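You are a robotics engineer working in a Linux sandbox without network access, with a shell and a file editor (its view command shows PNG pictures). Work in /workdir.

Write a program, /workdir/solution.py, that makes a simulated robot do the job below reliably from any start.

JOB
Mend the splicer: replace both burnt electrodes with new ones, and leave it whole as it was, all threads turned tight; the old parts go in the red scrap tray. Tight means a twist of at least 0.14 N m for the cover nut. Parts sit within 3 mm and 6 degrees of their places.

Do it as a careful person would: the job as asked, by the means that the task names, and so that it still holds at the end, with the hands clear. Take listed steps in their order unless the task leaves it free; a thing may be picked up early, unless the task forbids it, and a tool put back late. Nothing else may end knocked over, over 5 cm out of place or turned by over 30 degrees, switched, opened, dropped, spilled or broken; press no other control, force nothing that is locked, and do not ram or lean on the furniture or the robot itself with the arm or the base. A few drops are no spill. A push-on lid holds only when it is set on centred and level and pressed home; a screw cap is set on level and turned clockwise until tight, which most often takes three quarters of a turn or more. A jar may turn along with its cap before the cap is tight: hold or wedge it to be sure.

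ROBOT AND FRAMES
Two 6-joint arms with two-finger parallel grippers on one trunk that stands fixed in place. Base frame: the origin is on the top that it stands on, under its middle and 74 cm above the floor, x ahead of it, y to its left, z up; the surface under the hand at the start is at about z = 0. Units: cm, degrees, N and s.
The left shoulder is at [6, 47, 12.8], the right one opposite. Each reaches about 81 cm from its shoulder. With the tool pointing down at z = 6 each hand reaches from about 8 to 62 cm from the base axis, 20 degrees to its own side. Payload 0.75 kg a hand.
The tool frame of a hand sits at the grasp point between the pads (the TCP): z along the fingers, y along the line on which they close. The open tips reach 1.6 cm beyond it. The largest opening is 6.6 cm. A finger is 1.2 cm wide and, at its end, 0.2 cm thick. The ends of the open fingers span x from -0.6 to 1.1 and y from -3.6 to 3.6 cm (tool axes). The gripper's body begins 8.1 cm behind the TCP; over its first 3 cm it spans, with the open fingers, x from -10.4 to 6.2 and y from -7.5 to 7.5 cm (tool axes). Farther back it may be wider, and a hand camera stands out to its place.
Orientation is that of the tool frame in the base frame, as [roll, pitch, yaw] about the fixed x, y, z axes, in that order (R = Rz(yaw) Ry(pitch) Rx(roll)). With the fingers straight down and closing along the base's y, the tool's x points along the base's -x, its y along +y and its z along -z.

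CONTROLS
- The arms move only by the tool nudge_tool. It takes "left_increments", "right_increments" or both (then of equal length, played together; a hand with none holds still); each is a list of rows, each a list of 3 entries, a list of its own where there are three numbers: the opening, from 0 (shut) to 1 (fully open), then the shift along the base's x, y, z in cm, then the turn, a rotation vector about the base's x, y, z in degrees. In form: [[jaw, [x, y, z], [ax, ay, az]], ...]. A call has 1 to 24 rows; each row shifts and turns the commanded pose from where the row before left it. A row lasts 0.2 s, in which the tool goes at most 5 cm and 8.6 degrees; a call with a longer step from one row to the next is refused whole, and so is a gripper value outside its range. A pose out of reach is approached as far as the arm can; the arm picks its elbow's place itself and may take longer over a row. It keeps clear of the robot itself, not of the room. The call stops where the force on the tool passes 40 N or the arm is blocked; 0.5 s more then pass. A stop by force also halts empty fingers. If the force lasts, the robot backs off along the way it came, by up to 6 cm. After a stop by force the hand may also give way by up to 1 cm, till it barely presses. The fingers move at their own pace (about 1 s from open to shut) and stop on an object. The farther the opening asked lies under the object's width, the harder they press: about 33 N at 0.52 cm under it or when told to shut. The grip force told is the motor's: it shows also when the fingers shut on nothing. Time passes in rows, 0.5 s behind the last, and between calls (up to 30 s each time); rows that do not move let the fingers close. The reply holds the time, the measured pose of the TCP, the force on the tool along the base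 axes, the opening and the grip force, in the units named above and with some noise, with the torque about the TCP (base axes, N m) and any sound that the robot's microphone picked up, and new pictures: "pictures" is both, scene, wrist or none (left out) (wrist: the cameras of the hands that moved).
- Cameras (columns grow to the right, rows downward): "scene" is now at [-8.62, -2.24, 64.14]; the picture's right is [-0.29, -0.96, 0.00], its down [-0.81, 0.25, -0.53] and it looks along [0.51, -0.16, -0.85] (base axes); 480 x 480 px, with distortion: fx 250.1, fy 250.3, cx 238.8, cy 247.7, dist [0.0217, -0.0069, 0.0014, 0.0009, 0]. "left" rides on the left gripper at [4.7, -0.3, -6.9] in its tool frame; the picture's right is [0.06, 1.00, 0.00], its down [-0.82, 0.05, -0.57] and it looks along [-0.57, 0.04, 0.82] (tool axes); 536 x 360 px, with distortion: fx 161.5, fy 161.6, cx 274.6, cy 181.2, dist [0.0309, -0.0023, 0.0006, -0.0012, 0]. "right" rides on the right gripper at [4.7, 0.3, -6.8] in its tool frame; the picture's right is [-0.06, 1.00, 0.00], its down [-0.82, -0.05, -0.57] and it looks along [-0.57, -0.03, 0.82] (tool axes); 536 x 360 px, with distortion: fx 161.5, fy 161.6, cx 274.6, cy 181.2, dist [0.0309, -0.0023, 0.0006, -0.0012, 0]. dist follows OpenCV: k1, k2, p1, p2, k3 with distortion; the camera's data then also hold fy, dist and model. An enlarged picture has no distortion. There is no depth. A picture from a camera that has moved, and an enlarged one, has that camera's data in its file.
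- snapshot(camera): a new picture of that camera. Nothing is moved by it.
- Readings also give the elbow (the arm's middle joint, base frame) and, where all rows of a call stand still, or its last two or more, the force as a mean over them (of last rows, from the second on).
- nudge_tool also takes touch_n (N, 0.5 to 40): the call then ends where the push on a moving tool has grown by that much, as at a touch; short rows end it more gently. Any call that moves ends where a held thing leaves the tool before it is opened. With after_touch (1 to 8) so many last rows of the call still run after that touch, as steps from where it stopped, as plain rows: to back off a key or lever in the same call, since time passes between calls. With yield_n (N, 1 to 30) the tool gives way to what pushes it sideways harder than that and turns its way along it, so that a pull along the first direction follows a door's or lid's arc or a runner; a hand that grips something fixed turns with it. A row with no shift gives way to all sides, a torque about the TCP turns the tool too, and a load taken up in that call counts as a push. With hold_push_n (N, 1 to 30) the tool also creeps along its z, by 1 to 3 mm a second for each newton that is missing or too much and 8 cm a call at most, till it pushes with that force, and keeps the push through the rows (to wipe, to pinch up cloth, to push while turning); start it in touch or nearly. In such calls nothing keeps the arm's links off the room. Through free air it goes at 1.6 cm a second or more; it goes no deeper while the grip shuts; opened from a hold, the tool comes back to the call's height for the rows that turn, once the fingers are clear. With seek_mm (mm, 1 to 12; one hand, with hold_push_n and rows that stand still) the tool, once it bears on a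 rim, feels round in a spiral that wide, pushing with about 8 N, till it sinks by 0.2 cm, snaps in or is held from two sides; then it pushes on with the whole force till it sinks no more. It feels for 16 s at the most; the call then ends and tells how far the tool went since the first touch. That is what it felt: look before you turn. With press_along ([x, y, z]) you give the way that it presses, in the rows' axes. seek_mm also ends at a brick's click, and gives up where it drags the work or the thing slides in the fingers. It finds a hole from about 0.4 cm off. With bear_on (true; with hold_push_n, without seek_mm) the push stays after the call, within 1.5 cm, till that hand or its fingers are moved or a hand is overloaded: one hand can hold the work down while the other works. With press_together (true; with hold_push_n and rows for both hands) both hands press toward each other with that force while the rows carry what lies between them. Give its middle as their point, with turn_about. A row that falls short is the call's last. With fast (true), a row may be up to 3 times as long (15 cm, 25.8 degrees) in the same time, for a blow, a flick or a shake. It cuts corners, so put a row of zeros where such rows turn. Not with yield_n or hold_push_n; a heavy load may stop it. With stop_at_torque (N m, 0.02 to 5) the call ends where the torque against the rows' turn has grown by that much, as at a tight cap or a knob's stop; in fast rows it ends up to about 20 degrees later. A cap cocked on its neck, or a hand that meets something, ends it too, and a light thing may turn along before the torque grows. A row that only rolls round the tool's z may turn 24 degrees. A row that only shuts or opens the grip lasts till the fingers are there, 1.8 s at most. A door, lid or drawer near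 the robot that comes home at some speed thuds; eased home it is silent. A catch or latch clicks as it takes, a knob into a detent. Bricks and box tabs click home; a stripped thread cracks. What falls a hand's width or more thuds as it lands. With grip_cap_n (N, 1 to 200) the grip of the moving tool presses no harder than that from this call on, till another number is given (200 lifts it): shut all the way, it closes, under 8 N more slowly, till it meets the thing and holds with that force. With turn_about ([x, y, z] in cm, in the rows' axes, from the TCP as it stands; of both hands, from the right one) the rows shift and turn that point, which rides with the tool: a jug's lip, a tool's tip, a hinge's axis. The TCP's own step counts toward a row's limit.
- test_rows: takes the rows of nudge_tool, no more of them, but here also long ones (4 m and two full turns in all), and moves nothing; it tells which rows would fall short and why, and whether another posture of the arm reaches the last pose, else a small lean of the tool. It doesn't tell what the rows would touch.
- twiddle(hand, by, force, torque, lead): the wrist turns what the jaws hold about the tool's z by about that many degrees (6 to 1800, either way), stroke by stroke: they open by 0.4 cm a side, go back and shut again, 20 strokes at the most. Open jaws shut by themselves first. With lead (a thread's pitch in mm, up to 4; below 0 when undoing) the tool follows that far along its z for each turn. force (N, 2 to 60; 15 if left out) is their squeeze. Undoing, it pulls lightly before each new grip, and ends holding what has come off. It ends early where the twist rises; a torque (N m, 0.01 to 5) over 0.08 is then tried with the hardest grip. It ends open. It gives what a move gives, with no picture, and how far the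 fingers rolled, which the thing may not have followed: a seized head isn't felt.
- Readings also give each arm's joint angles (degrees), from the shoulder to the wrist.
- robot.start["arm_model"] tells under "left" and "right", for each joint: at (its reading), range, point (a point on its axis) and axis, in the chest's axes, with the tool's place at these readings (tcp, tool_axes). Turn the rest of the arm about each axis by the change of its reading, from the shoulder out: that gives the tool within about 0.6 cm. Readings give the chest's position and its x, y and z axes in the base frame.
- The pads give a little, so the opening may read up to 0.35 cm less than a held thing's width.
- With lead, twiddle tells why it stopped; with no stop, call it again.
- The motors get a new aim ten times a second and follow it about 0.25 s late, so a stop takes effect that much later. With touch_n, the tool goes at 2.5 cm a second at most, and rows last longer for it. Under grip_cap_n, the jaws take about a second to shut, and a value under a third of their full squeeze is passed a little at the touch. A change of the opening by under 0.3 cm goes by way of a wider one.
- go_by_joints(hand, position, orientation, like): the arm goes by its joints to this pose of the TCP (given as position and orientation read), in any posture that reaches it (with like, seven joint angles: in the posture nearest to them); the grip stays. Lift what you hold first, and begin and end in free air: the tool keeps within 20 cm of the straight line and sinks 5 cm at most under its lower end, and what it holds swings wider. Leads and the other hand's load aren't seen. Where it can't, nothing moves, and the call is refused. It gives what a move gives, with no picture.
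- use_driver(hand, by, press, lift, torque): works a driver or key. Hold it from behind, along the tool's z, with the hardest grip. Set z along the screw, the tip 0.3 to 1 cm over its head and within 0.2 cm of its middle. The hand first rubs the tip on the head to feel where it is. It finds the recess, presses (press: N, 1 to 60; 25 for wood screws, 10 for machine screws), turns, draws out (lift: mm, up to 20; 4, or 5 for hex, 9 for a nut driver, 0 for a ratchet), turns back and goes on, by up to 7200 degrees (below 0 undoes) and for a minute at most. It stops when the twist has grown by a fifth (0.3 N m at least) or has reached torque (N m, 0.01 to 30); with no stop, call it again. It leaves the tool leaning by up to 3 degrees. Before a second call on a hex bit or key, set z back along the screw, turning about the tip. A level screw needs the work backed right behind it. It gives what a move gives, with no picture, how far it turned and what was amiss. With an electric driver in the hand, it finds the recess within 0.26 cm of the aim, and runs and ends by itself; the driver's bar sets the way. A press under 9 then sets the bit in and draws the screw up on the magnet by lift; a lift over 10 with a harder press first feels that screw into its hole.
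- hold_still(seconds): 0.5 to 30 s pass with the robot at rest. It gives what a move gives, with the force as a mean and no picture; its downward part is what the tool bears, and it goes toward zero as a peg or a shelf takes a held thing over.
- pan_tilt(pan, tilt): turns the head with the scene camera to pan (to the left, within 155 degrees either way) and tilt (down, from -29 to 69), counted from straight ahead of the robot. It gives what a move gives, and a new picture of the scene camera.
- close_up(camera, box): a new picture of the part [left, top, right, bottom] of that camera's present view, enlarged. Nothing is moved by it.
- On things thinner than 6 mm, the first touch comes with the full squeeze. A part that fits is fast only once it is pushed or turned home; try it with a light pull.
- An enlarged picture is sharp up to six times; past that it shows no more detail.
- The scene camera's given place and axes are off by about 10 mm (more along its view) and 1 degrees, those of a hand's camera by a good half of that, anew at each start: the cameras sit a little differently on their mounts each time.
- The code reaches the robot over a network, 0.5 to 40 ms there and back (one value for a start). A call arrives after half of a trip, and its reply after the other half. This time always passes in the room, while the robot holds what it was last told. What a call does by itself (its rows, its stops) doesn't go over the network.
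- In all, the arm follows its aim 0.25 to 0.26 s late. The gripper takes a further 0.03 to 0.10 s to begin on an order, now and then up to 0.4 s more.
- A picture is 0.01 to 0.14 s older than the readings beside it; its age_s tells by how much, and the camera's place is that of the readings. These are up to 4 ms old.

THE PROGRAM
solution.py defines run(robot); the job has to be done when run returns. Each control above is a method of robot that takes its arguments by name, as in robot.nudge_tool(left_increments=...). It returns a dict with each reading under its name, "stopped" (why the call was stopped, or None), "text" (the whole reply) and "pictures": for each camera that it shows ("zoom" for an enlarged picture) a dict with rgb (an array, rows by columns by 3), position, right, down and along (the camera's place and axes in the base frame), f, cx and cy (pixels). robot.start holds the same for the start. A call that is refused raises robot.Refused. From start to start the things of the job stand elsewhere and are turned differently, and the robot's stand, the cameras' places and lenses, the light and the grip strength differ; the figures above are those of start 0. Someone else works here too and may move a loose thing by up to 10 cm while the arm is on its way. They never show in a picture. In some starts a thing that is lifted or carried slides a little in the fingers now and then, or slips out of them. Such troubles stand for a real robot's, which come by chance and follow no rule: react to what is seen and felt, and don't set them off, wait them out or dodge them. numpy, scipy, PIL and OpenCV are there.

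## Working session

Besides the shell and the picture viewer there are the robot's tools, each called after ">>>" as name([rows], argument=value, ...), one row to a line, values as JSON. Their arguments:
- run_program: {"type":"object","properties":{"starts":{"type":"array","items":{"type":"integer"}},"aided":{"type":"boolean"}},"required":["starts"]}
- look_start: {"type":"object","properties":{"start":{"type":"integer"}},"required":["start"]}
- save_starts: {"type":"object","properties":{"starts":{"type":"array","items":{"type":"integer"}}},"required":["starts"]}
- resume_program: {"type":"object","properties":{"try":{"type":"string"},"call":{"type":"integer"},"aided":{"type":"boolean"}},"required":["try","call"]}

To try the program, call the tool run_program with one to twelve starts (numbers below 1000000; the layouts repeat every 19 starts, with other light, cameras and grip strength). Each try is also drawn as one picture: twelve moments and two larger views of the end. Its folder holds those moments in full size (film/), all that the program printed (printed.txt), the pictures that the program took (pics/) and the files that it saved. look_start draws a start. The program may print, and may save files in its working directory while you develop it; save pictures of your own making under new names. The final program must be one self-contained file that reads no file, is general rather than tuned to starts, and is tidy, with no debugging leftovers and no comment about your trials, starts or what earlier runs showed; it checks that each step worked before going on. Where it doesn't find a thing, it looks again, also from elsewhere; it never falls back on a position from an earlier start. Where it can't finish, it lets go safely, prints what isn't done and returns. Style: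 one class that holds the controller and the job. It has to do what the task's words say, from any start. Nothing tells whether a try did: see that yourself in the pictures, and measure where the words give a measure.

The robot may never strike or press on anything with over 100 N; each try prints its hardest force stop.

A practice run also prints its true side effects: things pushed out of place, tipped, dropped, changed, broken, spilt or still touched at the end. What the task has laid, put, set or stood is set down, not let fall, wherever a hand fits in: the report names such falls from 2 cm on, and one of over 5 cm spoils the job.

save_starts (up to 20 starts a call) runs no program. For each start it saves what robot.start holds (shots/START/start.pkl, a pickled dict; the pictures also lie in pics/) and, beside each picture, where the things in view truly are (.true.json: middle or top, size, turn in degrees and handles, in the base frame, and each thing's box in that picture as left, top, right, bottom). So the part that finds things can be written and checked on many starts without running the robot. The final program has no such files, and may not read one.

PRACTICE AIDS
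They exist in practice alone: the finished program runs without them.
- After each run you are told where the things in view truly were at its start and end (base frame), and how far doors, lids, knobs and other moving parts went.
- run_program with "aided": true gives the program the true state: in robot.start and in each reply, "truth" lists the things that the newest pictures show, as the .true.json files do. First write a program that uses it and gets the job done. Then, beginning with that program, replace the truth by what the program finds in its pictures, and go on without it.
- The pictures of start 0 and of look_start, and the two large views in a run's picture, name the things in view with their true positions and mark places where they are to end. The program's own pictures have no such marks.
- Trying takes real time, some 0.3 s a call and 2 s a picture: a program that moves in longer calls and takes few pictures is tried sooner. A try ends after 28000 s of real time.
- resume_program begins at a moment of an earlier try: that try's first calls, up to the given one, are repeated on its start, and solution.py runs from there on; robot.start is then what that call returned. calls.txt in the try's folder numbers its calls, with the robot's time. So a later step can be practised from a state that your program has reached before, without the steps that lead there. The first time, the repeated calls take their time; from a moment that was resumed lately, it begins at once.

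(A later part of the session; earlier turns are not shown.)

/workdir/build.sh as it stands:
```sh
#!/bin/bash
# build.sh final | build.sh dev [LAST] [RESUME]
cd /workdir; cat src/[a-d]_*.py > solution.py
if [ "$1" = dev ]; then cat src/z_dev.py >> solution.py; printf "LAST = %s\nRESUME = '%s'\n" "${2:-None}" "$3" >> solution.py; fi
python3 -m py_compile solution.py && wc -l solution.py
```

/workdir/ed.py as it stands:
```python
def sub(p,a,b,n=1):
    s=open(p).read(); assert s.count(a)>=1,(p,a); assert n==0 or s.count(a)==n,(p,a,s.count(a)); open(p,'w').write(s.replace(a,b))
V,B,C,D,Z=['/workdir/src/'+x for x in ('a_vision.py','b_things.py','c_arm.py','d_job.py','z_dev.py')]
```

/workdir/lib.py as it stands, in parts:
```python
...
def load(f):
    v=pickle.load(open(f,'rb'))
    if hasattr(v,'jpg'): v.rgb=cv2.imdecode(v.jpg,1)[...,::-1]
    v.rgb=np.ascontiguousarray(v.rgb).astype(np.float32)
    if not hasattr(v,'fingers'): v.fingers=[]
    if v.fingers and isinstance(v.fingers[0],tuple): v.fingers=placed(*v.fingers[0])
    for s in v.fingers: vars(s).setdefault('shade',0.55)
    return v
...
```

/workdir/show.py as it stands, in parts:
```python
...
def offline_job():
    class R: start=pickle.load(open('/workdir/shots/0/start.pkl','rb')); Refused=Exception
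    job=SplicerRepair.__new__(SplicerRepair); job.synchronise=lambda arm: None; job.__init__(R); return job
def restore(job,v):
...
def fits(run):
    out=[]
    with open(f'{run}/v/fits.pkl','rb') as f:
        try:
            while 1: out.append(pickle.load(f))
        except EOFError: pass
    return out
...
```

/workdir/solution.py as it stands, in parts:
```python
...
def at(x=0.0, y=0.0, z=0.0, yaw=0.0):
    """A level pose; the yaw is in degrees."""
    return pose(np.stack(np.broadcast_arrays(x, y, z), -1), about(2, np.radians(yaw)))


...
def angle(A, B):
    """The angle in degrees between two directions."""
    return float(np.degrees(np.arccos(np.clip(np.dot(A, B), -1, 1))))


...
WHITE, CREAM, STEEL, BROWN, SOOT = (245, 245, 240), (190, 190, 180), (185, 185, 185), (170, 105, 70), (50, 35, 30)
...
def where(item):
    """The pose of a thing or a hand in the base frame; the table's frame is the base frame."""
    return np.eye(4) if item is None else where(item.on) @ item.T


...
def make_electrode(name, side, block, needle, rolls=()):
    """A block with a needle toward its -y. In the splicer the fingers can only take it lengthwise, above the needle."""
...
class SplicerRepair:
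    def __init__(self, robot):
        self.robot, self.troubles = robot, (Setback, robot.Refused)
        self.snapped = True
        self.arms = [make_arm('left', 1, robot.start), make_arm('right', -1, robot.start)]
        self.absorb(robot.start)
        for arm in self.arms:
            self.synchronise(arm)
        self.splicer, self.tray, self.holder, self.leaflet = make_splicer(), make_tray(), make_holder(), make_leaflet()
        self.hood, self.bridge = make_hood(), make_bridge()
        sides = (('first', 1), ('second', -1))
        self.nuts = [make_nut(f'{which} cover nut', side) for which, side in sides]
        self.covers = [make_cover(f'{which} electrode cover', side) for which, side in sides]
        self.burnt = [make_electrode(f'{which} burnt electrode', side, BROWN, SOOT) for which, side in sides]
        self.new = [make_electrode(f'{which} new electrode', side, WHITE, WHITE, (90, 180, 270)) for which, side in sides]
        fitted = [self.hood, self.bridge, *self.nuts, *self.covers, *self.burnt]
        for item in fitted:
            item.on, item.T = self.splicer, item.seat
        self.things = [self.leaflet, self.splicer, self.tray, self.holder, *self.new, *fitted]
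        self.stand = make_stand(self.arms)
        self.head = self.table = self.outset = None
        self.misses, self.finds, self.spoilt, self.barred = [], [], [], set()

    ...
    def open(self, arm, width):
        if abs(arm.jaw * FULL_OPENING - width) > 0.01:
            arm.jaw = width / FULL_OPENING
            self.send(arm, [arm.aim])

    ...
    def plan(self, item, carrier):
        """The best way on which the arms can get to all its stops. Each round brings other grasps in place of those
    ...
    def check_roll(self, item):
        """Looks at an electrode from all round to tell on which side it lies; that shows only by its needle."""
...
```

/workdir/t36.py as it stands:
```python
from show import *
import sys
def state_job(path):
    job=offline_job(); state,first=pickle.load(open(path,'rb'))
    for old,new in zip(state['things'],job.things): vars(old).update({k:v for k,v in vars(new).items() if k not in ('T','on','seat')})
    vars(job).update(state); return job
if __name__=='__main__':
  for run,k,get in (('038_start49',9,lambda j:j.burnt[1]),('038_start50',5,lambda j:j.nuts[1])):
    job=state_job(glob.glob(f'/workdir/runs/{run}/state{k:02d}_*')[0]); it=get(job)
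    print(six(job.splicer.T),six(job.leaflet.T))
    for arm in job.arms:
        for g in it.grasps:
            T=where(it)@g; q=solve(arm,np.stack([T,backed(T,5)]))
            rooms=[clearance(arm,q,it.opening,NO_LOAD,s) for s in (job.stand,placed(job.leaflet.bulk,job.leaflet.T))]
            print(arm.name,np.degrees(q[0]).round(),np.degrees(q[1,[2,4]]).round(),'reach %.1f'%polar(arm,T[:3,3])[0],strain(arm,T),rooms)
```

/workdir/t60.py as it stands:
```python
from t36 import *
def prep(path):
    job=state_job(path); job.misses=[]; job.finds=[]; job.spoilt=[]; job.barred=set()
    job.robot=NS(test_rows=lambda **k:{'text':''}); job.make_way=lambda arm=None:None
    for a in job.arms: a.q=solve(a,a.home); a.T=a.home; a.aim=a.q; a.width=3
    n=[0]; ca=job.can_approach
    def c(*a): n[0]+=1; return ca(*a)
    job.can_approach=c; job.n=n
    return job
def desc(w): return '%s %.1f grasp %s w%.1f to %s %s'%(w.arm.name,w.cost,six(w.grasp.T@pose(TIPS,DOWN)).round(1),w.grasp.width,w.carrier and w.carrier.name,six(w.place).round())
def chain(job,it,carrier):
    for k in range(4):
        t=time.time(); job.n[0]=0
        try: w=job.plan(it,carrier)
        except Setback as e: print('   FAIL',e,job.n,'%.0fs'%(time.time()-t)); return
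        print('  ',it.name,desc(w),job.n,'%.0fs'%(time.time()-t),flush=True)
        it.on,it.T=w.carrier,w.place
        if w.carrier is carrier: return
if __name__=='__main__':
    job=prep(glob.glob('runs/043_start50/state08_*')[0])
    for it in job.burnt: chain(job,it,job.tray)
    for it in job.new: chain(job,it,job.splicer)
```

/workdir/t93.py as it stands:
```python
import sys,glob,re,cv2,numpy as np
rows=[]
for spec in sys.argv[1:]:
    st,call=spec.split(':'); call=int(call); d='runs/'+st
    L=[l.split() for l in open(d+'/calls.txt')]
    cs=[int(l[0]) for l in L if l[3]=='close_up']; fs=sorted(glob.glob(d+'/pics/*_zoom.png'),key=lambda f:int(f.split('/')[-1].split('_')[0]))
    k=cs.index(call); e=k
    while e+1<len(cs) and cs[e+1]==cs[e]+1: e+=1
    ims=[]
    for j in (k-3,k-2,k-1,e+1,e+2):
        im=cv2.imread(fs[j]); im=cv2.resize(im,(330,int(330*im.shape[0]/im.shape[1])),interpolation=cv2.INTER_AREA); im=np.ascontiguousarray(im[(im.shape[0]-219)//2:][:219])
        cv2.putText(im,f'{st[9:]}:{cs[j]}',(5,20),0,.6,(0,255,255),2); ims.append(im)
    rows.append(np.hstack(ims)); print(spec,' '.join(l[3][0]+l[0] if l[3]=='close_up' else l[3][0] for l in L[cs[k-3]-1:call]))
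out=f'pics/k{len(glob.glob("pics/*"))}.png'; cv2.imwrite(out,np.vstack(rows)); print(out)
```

View /workdir/pics/roll_views.png

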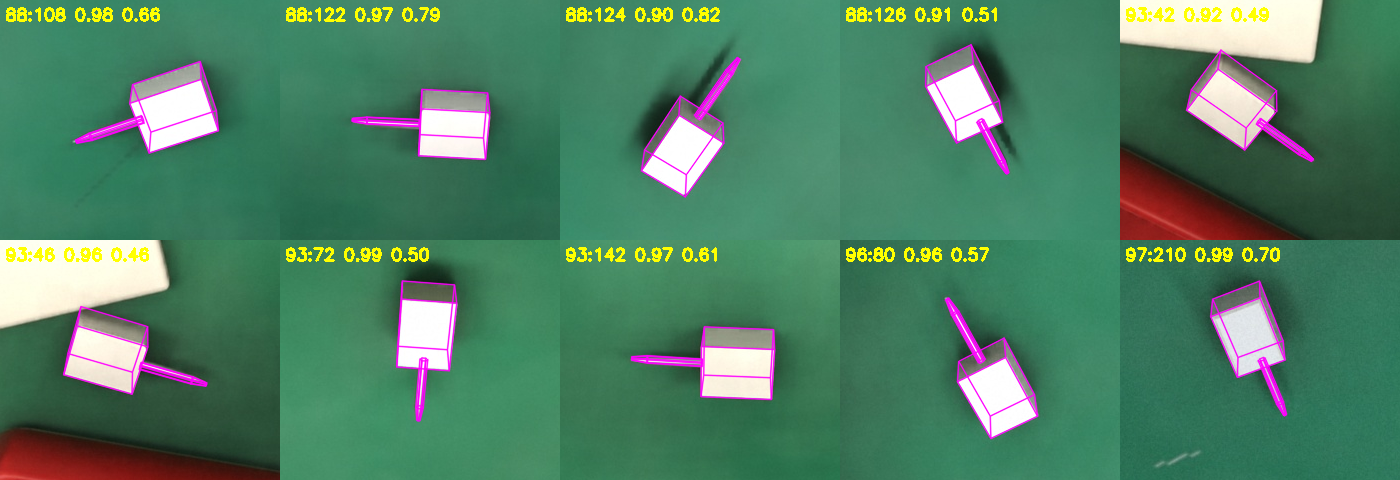

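```bash
cd /workdir && cat > t97.py <<'E'
from t60 import *
job=prep(glob.glob('runs/048_start80/state10_*')[0]); it=job.new[0]; f=make_electrode('x',1,WHITE,WHITE,(90,180,270))
vars(it).update({a:b for a,b in vars(f).items() if a not in ('T','on','seat','name')})
for t in job.things: vars(t).setdefault('rolls',[])
for T in (at(0.5,0.3,0.4,30),at(-3.5,2.2,0.4,100)):
    it.on,it.T=job.tray,T; t=time.time(); print(desc(job.plan(it,None)),time.time()-t)
# check_roll on recorded views
from show import *
job=offline_job(); run='runs/050_start98'; F=[f for f in fits(run) if f[3][3]==99]
for k in (0,3):
    ns=[n for f in F[k:k+3] for n in (f[0]-1,f[0])]; vs=[load(f'{run}/v/{n:03d}.pkl') for n in ns]; it=restore(job,vs[0])[F[k][1]]
    sides=[]; job.peer=lambda p,s:(sides.append(round(s)),vs and job.arms[0])[1]; job.look=lambda *a:vs.pop(0)
    job.check_roll(it); print(sides,angle(where(it)[:3,2],(0,0,1)))
E
timeout 100 python3 t97.py; ./build.sh final; awk 'length>120' solution.py | wc -l; python3 -m pyflakes solution.py 2>&1 | head -3; cp solution.py final_v7.py; rm -rf src_v7; cp -r src src_v7
cat >> solution.py <<'E'


import time as _time


class _Timed:
    def __init__(self, robot):
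        self.robot, self.begun = robot, _time.time()

    def __getattr__(self, name):
        if _time.time() - self.begun > 5000:
            raise TimeoutError
        return getattr(self.robot, name)


def run(robot):
    try:
        SplicerRepair(_Timed(robot)).run()
    except TimeoutError:
        print('CUT OFF by the practice time guard')
E
python3 -m py_compile solution.py
```

```text
right 13.0 grasp [  0.    0.    0.6  -0.2  -0.2 -90. ] w1.2 to None [  3. -13.   0.   0.   0.  90.] 4.915387868881226
right 18.4 grasp [  0.    0.    1.   -0.  -23.8   0. ] w1.6 to None [  0. -13.   0.   0.   0.  90.] 4.361983060836792
[76, 256, -14, 166, 31, 211] 89.97839379355553
[267, 447, 177] 0.4331088883735843
1912 solution.py
1
python3.13: No module named pyflakes
```

```bash
cd /workdir && awk 'length>120' final_v7.py; tail -n +1913 solution.py > guard.txt; python3 - <<'E'
from ed import *
s=open(D).read(); a="""        self.new = [make_electrode(f'{which} new electrode', side, WHITE, WHITE, (90, 180, 270)) for which, side in sides]
"""
if a in s: sub(D,a,"""        self.new = [make_electrode(f'{which} new electrode', side, WHITE, WHITE, rolls=(90, 180, 270))
                    for which, side in sides]
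""")
E
./build.sh final; awk 'length>120' solution.py; cp solution.py final_v7.py; rm -rf src_v7; cp -r src src_v7; cat guard.txt >> solution.py; python3 -m py_compile solution.py; tail -24 solution.py; diff final_v6.py final_v7.py | grep -c '^[<>]'
```

```text
        self.new = [make_electrode(f'{which} new electrode', side, WHITE, WHITE, (90, 180, 270)) for which, side in sides]
1913 solution.py


def run(robot):
    SplicerRepair(robot).run()


import time as _time


class _Timed:
    def __init__(self, robot):
        self.robot, self.begun = robot, _time.time()

    def __getattr__(self, name):
        if _time.time() - self.begun > 5000:
            raise TimeoutError
        return getattr(self.robot, name)


def run(robot):
    try:
        SplicerRepair(_Timed(robot)).run()
    except TimeoutError:
        print('CUT OFF by the practice time guard')
78
```

>>> run_program(starts=[105,106,107,108,109,110,111,112,113,114,115,116])

```text
start 105: the program ran to its end; ended at 1470 s after 1012 calls; force stops 0; side effects: none; picture: runs/051_start105/film.png
truly, at the start (base frame, cm): splicer body middle [23.4, 8.4, 6.3], turned 90.0 degrees; new electrode middle [32.4, 25.3, 0.6], turned -78.0 degrees; new electrode middle [6.1, 7.6, 0.6], turned 162.0 degrees; wind hood middle [23.3, 8.4, 12.9], turned 90.0 degrees; red scrap tray top [10.5, 27.0, 0.4], turned 90.0 degrees; electrode holder middle [24.0, 23.5, 0.5], turned 90.0 degrees; red scrap tray middle [10.5, 27.0, 1.3], turned 90.0 degrees
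truly, at the end (base frame, cm): splicer body middle [23.5, 8.4, 6.3], turned 90.0 degrees; new electrode middle [25.2, 8.5, 10.6], turned 90.0 degrees; wind hood middle [23.4, 8.4, 12.9], turned 90.0 degrees; burnt electrode middle [9.9, 23.2, 1.0], turned -121.0 degrees; burnt electrode middle [12.2, 27.4, 1.0], turned -29.0 degrees; red scrap tray top [10.5, 26.9, 0.4], turned 90.0 degrees; electrode holder middle [24.0, 23.5, 0.5], turned 90.0 degrees; red scrap tray middle [10.5, 26.9, 1.3], turned 90.0 degrees
The first cover nut is tight at 0.22 N m.
The second cover nut is tight at 0.23 N m.

start 106: the program ran to its end; ended at 1489 s after 1035 calls; force stops 0; side effects: none; picture: runs/051_start106/film.png
truly, at the start (base frame, cm): splicer body middle [14.2, -5.8, 6.3], turned -97.0 degrees; new electrode middle [5.7, -26.3, 0.6], turned 141.0 degrees; new electrode middle [-3.7, -9.8, 0.6], turned -63.0 degrees; wind hood middle [14.3, -5.8, 12.9], turned -97.0 degrees; red scrap tray top [14.5, -22.0, 0.4], turned -90.0 degrees; red scrap tray middle [14.5, -22.0, 1.3], turned -90.0 degrees
truly, at the end (base frame, cm): splicer body middle [14.3, -6.0, 6.3], turned -98.0 degrees; wind hood middle [14.4, -6.0, 12.9], turned -98.0 degrees; burnt electrode middle [12.9, -23.9, 1.0], turned 29.0 degrees; burnt electrode middle [15.4, -24.1, 1.0], turned 31.0 degrees; red scrap tray top [14.5, -21.9, 0.4], turned -90.0 degrees
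The first cover nut is tight at 0.21 N m.
The second cover nut is tight at 0.23 N m.

start 107: the program ran to its end; ended at 1983 s after 1557 calls; force stops 0; side effects: none; picture: runs/051_start107/film.png
truly, at the start (base frame, cm): splicer body middle [41.1, -13.4, 6.3], turned 101.0 degrees; new electrode middle [40.5, 10.7, 0.6], turned -1.0 degrees; new electrode middle [48.2, 9.7, 0.6], turned 50.0 degrees; wind hood middle [41.0, -13.5, 12.9], turned 101.0 degrees; red scrap tray top [35.5, 22.0, 0.4], turned 90.0 degrees; leaflet middle [17.4, -14.3, 13.3], turned 86.0 degrees; red scrap tray middle [35.5, 22.0, 1.3], turned 90.0 degrees; electrode holder middle [49.0, 18.5, 0.5], turned 90.0 degrees
truly, at the end (base frame, cm): splicer body middle [40.0, -13.0, 6.3], turned 110.0 degrees; new electrode middle [38.2, -13.6, 10.6], turned -70.0 degrees; new electrode middle [41.7, -12.4, 10.6], turned 110.0 degrees; wind hood middle [39.9, -13.0, 12.9], turned 110.0 degrees; burnt electrode middle [33.9, 24.2, 1.0], turned 30.0 degrees; red scrap tray top [35.5, 22.0, 0.4], turned 90.0 degrees; red scrap tray middle [35.5, 22.0, 1.3], turned 90.0 degrees; leaflet middle [17.4, -14.3, 13.3], turned 86.0 degrees
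The first cover nut is tight at 0.19 N m.
The second cover nut is tight at 0.23 N m.

start 108: the program ran to its end; ended at 1462 s after 1141 calls; force stops 0; side effects: none; picture: runs/051_start108/film.png
truly, at the start (base frame, cm): splicer body middle [20.6, 5.6, 6.3], turned -81.0 degrees; new electrode middle [8.6, -8.2, 0.6], turned -4.0 degrees; new electrode middle [25.9, -25.8, 0.6], turned -52.0 degrees; wind hood middle [20.7, 5.6, 12.9], turned -81.0 degrees; red scrap tray top [18.9, -13.2, 0.4], turned -160.0 degrees; leaflet middle [48.6, -12.7, 13.3], turned -87.0 degrees; red scrap tray middle [18.9, -13.2, 1.3], turned -160.0 degrees; electrode holder middle [6.0, -23.5, 0.5], turned -90.0 degrees
truly, at the end (base frame, cm): splicer body middle [20.6, 5.8, 6.3], turned -80.0 degrees; new electrode middle [18.9, 5.4, 10.6], turned -81.0 degrees; wind hood middle [20.7, 5.8, 12.9], turned -80.0 degrees; burnt electrode middle [21.7, -13.7, 1.0], turned 139.0 degrees; burnt electrode middle [15.8, -15.0, 1.0], turned 165.0 degrees; red scrap tray top [18.9, -13.2, 0.4], turned -160.0 degrees; leaflet middle [48.6, -12.7, 13.3], turned -87.0 degrees
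The first cover nut is tight at 0.20 N m.
The second cover nut is tight at 0.21 N m.

start 109: the program ran to its end; ended at 1510 s after 1074 calls; force stops 0; side effects: none; picture: runs/051_start109/film.png
truly, at the start (base frame, cm): splicer body middle [17.5, -4.0, 6.3], turned -106.0 degrees; new electrode middle [11.1, -30.6, 0.6], turned -115.0 degrees; new electrode middle [2.6, -14.0, 0.6], turned 47.0 degrees; wind hood middle [17.6, -4.0, 12.9], turned -106.0 degrees; red scrap tray top [19.5, -27.0, 0.4], turned -90.0 degrees; red scrap tray middle [19.5, -27.0, 1.3], turned -90.0 degrees; leaflet middle [44.2, -3.7, 13.3], turned -108.0 degrees; electrode holder middle [6.0, -23.5, 0.5], turned -90.0 degrees
truly, at the end (base frame, cm): splicer body middle [17.5, -4.0, 6.3], turned -107.0 degrees; wind hood middle [17.6, -4.1, 12.9], turned -107.0 degrees; burnt electrode middle [21.3, -24.7, 1.0], turned -150.0 degrees; burnt electrode middle [19.0, -29.6, 1.0], turned 63.0 degrees; red scrap tray top [19.5, -27.0, 0.4], turned -90.0 degrees; red scrap tray middle [19.5, -27.0, 1.3], turned -90.0 degrees
The first cover nut is tight at 0.20 N m.
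The second cover nut is tight at 0.21 N m.

start 110: the program ran to its end; ended at 1750 s after 1242 calls; force stops 0; side effects: none; picture: runs/051_start110/film.png
truly, at the start (base frame, cm): splicer body middle [21.1, -2.4, 6.3], turned 144.0 degrees; new electrode middle [30.3, 33.8, 0.6], turned -155.0 degrees; new electrode middle [31.6, 24.7, 0.6], turned -6.0 degrees; wind hood middle [21.1, -2.4, 12.9], turned 144.0 degrees; red scrap tray top [10.5, 27.0, 0.4], turned 90.0 degrees; electrode holder middle [24.0, 23.5, 0.5], turned 90.0 degrees; red scrap tray middle [10.5, 27.0, 1.3], turned 90.0 degrees
truly, at the end (base frame, cm): splicer body middle [20.3, -2.6, 6.3], turned 151.0 degrees; new electrode middle [21.1, -1.1, 10.6], turned 151.0 degrees; new electrode middle [19.3, -4.4, 10.6], turned -29.0 degrees; wind hood middle [20.2, -2.7, 12.9], turned 151.0 degrees; burnt electrode middle [10.7, 28.3, 1.0], turned 88.0 degrees; burnt electrode middle [9.4, 23.6, 1.0], turned 89.0 degrees; red scrap tray top [10.5, 26.9, 0.4], turned 90.0 degrees; electrode holder middle [24.0, 23.5, 0.5], turned 90.0 degrees; red scrap tray middle [10.5, 26.9, 1.3], turned 90.0 degrees
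The first cover nut is tight at 0.22 N m.
The first cover nut is tight at 0.20 N m.
The second cover nut is tight at 0.23 N m.

start 111: the program ran to its end; ended at 1550 s after 1128 calls; force stops 0; side effects: none; picture: runs/051_start111/film.png
truly, at the start (base frame, cm): splicer body middle [19.1, -13.3, 6.3], turned 60.0 degrees; new electrode middle [2.2, 9.3, 0.6], turned 27.0 degrees; new electrode middle [13.5, 3.0, 0.6], turned 81.0 degrees; wind hood middle [19.0, -13.3, 12.9], turned 60.0 degrees; red scrap tray top [5.5, 22.0, 0.4], turned 90.0 degrees; electrode holder middle [19.0, 18.5, 0.5], turned 90.0 degrees
truly, at the end (base frame, cm): splicer body middle [19.0, -13.3, 6.3], turned 60.0 degrees; wind hood middle [18.9, -13.3, 12.9], turned 60.0 degrees; burnt electrode middle [6.5, 24.6, 1.0], turned -92.0 degrees; burnt electrode middle [4.1, 19.2, 1.0], turned 179.0 degrees; red scrap tray top [5.5, 21.9, 0.4], turned 90.0 degrees
The first cover nut is tight at 0.20 N m.
The second cover nut is tight at 0.19 N m.

start 112: the program ran to its end; ended at 1410 s after 1027 calls; force stops 0; side effects: none; picture: runs/051_start112/film.png
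truly, at the start (base frame, cm): splicer body middle [16.8, -2.6, 6.3], turned 106.0 degrees; new electrode middle [17.2, 29.9, 0.6], turned 63.0 degrees; new electrode middle [12.1, 27.4, 0.6], turned 163.0 degrees; wind hood middle [16.7, -2.6, 12.9], turned 106.0 degrees; red scrap tray top [6.6, 16.1, 0.4], turned -115.0 degrees; electrode holder middle [19.0, 18.5, 0.5], turned 90.0 degrees; red scrap tray middle [6.6, 16.1, 1.3], turned -115.0 degrees
truly, at the end (base frame, cm): splicer body middle [16.9, -2.3, 6.3], turned 108.0 degrees; wind hood middle [16.8, -2.4, 12.9], turned 108.0 degrees; burnt electrode middle [4.0, 14.6, 1.0], turned 6.0 degrees; burnt electrode middle [8.9, 18.7, 1.0], turned -85.0 degrees; red scrap tray top [6.6, 16.1, 0.4], turned -115.0 degrees
The first cover nut is tight at 0.21 N m.
The second cover nut is tight at 0.19 N m.

start 113: the program ran to its end; ended at 1525 s after 1115 calls; force stops 0; side effects: none; picture: runs/051_start113/film.png
truly, at the start (base frame, cm): splicer body middle [15.8, -7.4, 6.3], turned -65.0 degrees; new electrode middle [3.3, -33.1, 0.6], turned 0.0 degrees; new electrode middle [6.7, 7.3, 0.6], turned 63.0 degrees; wind hood middle [15.9, -7.4, 12.9], turned -65.0 degrees; red scrap tray top [19.5, -27.0, 0.4], turned -90.0 degrees; red scrap tray middle [19.5, -27.0, 1.3], turned -90.0 degrees; leaflet middle [48.6, -8.6, 13.3], turned -82.0 degrees; electrode holder middle [6.0, -23.5, 0.5], turned -90.0 degrees
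truly, at the end (base frame, cm): splicer body middle [15.8, -7.5, 6.3], turned -66.0 degrees; wind hood middle [15.9, -7.4, 12.9], turned -66.0 degrees; burnt electrode middle [18.6, -23.7, 1.0], turned 89.0 degrees; burnt electrode middle [18.2, -30.7, 1.0], turned 58.0 degrees; red scrap tray top [19.5, -26.9, 0.4], turned -90.0 degrees; red scrap tray middle [19.5, -26.9, 1.3], turned -90.0 degrees
The first cover nut is tight at 0.22 N m.
The second cover nut is tight at 0.21 N m.

start 114: the program ran to its end; ended at 1519 s after 1128 calls; force stops 0; side effects: none; picture: runs/051_start114/film.png
truly, at the start (base frame, cm): splicer body middle [18.7, 2.2, 6.3], turned -89.0 degrees; new electrode middle [11.6, -15.7, 0.6], turned -150.0 degrees; new electrode middle [24.8, -9.0, 0.6], turned -50.0 degrees; wind hood middle [18.8, 2.2, 12.9], turned -89.0 degrees; red scrap tray top [19.5, -27.0, 0.4], turned -90.0 degrees; leaflet middle [39.8, -12.6, 13.3], turned -91.0 degrees; red scrap tray middle [19.5, -27.0, 1.3], turned -90.0 degrees; electrode holder middle [6.0, -23.5, 0.5], turned -90.0 degrees
truly, at the end (base frame, cm): splicer body middle [19.0, 2.5, 6.3], turned -86.0 degrees; wind hood middle [19.1, 2.5, 12.9], turned -86.0 degrees; burnt electrode middle [19.0, -30.4, 1.0], turned -118.0 degrees; burnt electrode middle [20.1, -24.9, 1.0], turned 58.0 degrees; red scrap tray top [19.6, -26.9, 0.4], turned -90.0 degrees; red scrap tray middle [19.6, -26.9, 1.3], turned -90.0 degrees; leaflet middle [39.8, -12.6, 13.3], turned -91.0 degrees
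The first cover nut is tight at 0.20 N m.
The second cover nut is tight at 0.21 N m.

start 115: the program ran to its end; ended at 1461 s after 1030 calls; force stops 0; side effects: none; picture: runs/051_start115/film.png
truly, at the start (base frame, cm): splicer body middle [19.3, -7.7, 6.3], turned -99.0 degrees; new electrode middle [8.0, -19.5, 0.6], turned -98.0 degrees; new electrode middle [2.2, -11.0, 0.6], turned 139.0 degrees; wind hood middle [19.4, -7.7, 12.9], turned -99.0 degrees; red scrap tray top [18.5, -27.0, 0.4], turned -76.0 degrees; red scrap tray middle [18.5, -27.0, 1.3], turned -76.0 degrees; electrode holder middle [6.0, -28.5, 0.5], turned -90.0 degrees; leaflet middle [43.8, -5.0, 13.3], turned -94.0 degrees
truly, at the end (base frame, cm): splicer body middle [19.3, -7.7, 6.3], turned -99.0 degrees; wind hood middle [19.4, -7.7, 12.9], turned -99.0 degrees; burnt electrode middle [17.1, -24.1, 1.0], turned 104.0 degrees; burnt electrode middle [18.6, -28.9, 1.0], turned 43.0 degrees; red scrap tray top [18.5, -27.0, 0.4], turned -76.0 degrees; red scrap tray middle [18.5, -27.0, 1.3], turned -76.0 degrees
The first cover nut is tight at 0.19 N m.
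The second cover nut is tight at 0.19 N m.

start 116: the program ran to its end; ended at 1445 s after 1050 calls; force stops 0; side effects: none; picture: runs/051_start116/film.png
truly, at the start (base frame, cm): splicer body middle [15.5, -3.4, 6.3], turned -88.0 degrees; new electrode middle [8.1, -21.6, 1.2], turned 24.0 degrees; wind hood middle [15.6, -3.4, 12.9], turned -88.0 degrees; red scrap tray top [19.5, -27.0, 0.4], turned -90.0 degrees; red scrap tray middle [19.5, -27.0, 1.3], turned -90.0 degrees; leaflet middle [44.7, -5.6, 13.3], turned -84.0 degrees; electrode holder middle [5.5, -23.2, 0.5], turned -57.0 degrees
truly, at the end (base frame, cm): splicer body middle [15.5, -3.5, 6.3], turned -88.0 degrees; wind hood middle [15.6, -3.5, 12.9], turned -88.0 degrees; burnt electrode middle [19.1, -30.5, 1.0], turned -120.0 degrees; burnt electrode middle [18.7, -25.1, 1.0], turned 60.0 degrees; red scrap tray top [19.5, -27.0, 0.4], turned -90.0 degrees; red scrap tray middle [19.5, -27.0, 1.3], turned -90.0 degrees
The first cover nut is tight at 0.19 N m.
The second cover nut is tight at 0.20 N m.
```

```bash
cd /workdir && cp final_v7.py solution.py && diff runs/051_start105/solution.py solution.py | grep -c '^>' ; python3 - <<'E'
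import glob,re
for d in sorted(glob.glob('runs/051_start*')):
    L=[l.split() for l in open(d+'/calls.txt')]
    s=''.join('c' if l[3]=='close_up' else '.' for l in L)
    print(d[5:],[(m.start()+1,len(m.group())) for m in re.finditer('c{7,}',s) if m.start()>70],'resync',[int(l[0]) for l in L[3:] if l[3]=='go_by_joints'])
E
python3 - <<'E'
import glob,cv2,numpy as np
ims=[]
for d in sorted(glob.glob('runs/051_start*')):
    im=cv2.imread(sorted(glob.glob(d+'/film/*.png'))[-1]); im=cv2.resize(im[100:400],(560,350),interpolation=cv2.INTER_CUBIC) if im.shape[0]==480 else cv2.resize(im,(560,350)); cv2.putText(im,d[-3:],(5,25),0,.8,(0,255,255),2); ims.append(im)
cv2.imwrite('pics/end51.png',np.vstack([np.hstack(ims[i:i+3]) for i in range(0,12,3)]))
E
```

```text
0
051_start105 [] resync [909]
051_start106 [] resync [822, 928]
051_start107 [(77, 13), (194, 13), (1494, 9)] resync [1285, 1405]
051_start108 [(739, 15)] resync [901]
051_start109 [(675, 15), (935, 11), (1013, 9)] resync [669, 782, 899, 930]
051_start110 [(1121, 11)] resync [808, 1095]
051_start111 [] resync [1030]
051_start112 [] resync [790, 918]
051_start113 [(658, 22)] resync [892, 1014]
051_start114 [(1069, 9)] resync [855, 978]
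051_start115 [] resync [809, 925]
051_start116 [] resync [831]
```

View /workdir/pics/end51.png

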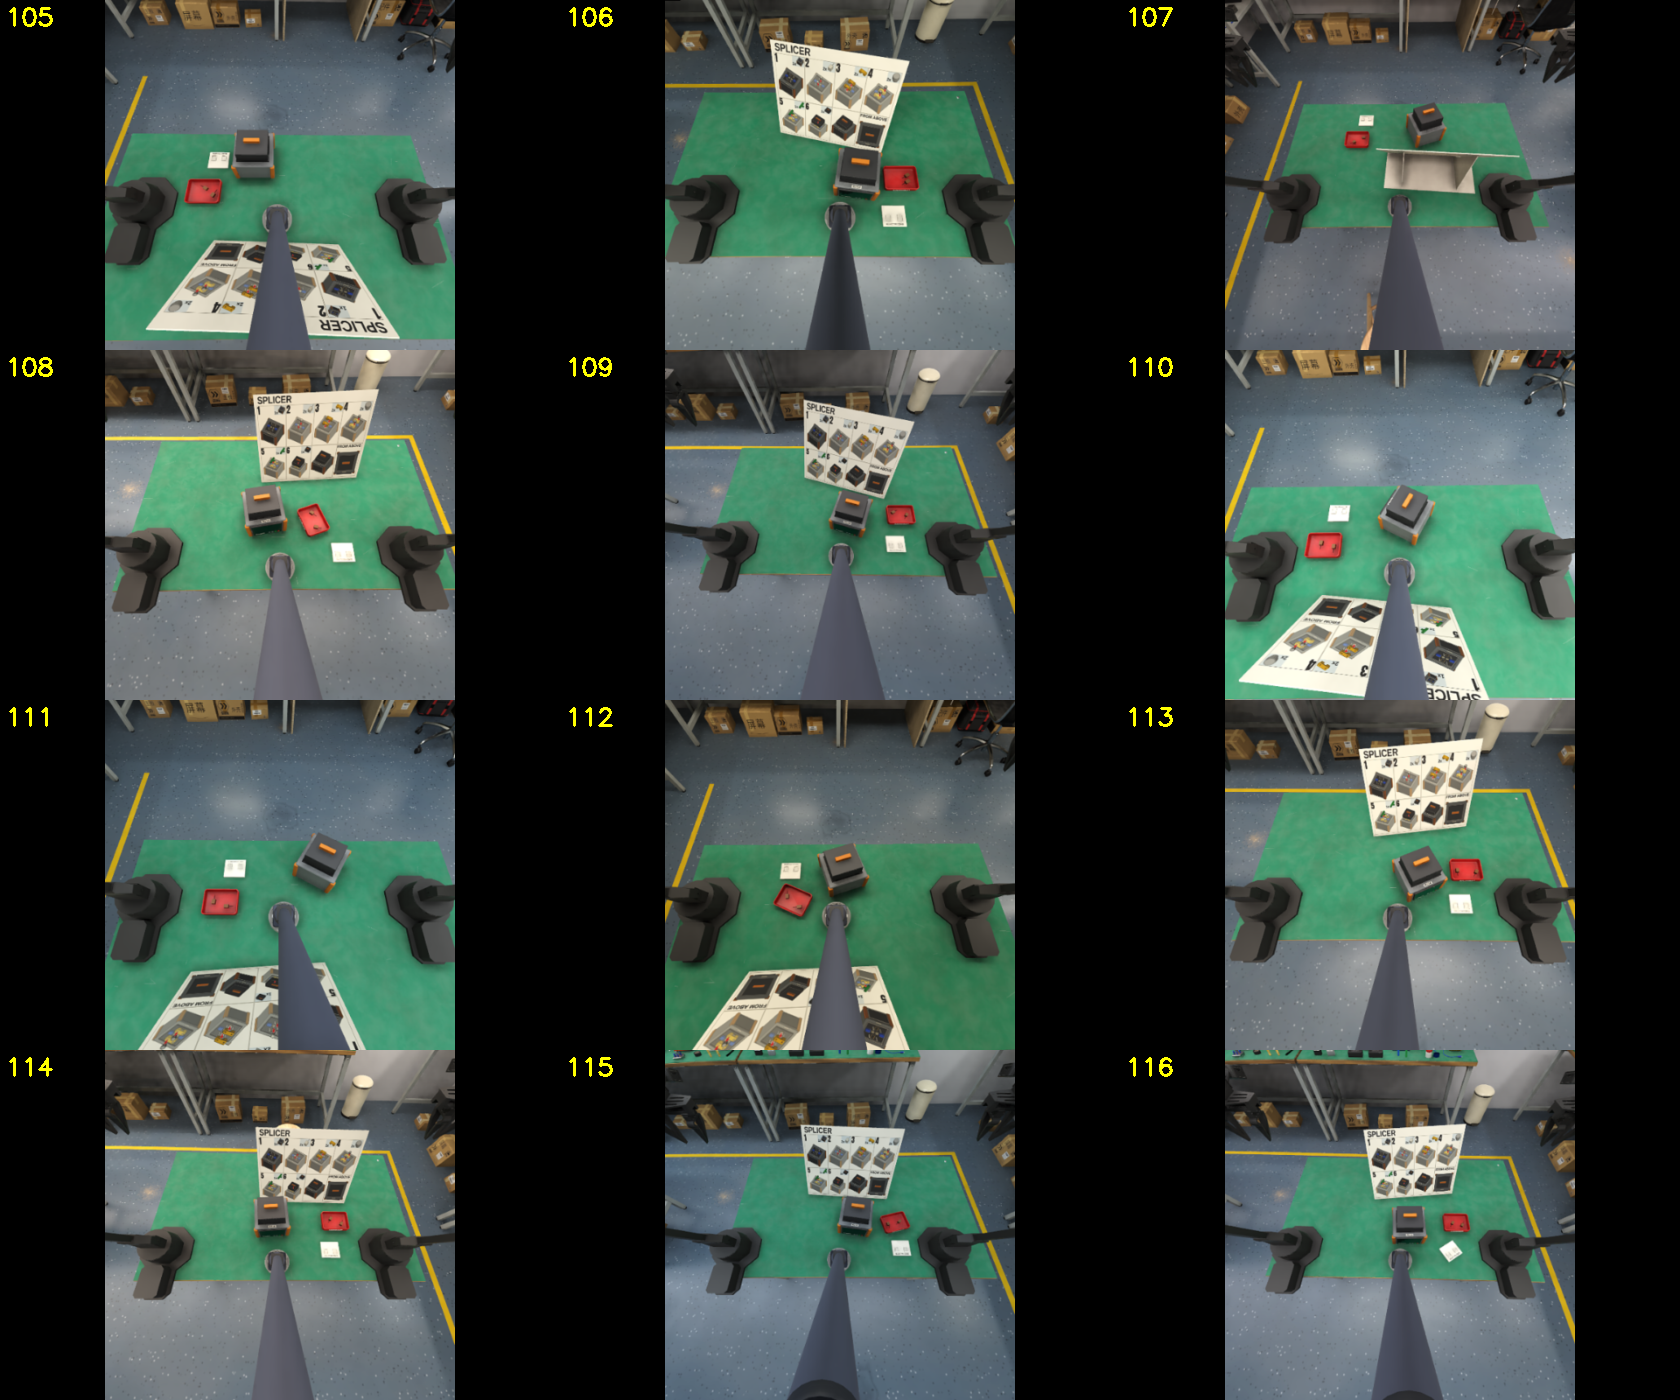

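```bash
cd /workdir && python3 t93.py 051_start107:77 051_start107:194 051_start107:1494 051_start108:739 051_start109:675 051_start109:935 051_start109:1013 051_start110:1121 051_start113:658 051_start114:1069 && cp $(ls -t pics/k*.png | head -1) pics/rec51.png && python3 - <<'E'
import glob,cv2,numpy as np
ims=[]
for d in sorted(glob.glob('runs/051_start*')):
    fs=sorted(glob.glob(d+'/pics/*_zoom.png'),key=lambda f:int(f.split('/')[-1].split('_')[0]))
    for f in fs[::-1]:
        im=cv2.imread(f); b,g,r=[im[...,k].astype(int) for k in range(3)]
        if im.shape[0]<400 and ((b>1.7*r)&(b>1.4*g)&(b>90)).sum()>1500: break
    im=cv2.resize(im,(420,280),interpolation=cv2.INTER_AREA); cv2.putText(im,d[-3:],(5,25),0,.8,(0,255,255),2); ims.append(im)
cv2.imwrite('pics/in51.png',np.vstack([np.hstack(ims[i:i+4]) for i in range(0,12,4)]))
im=cv2.imread(sorted(glob.glob('runs/051_start107/film/*.png'))[-1]); h,w=im.shape[:2]; print(im.shape)
cv2.imwrite('pics/tray107.png',cv2.resize(im[int(.32*h):int(.48*h),int(.28*w):int(.48*w)],None,fx=7,fy=7,interpolation=cv2.INTER_CUBIC))
E
```

```text
051_start107:77 c56 t t n t n c62 n c64 n n n n n n n n n n t n c77
051_start107:194 c171 t t n t n c177 n c179 n n n n n n n n n n n n t n c194
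051_start107:1494 c1473 n t n n c1478 n c1480 n n n n n n n n n n n t n c1494
051_start108:739 c727 t t n t n c733 n c735 n t n c739
051_start109:675 c651 t t n t n n c658 n c660 n n n n n n n n g n n t n n c675
051_start109:935 c912 t t n t n c918 n c920 n n n n n n n t n g n n t n c935
051_start109:1013 c1002 n t n n c1007 n c1009 n t n c1013
051_start110:1121 c1110 c1111 t t n t n c1117 n t n c1121
051_start113:658 c620 n n n n n n n t n n c631 n c633 n n n n n n n n n n n n n n n n n n n n n t n n c658
051_start114:1069 c1047 n t n c1051 n c1053 n n n n n n n n n n n n t n n c1069
pics/k52.png
(400, 640, 3)
```

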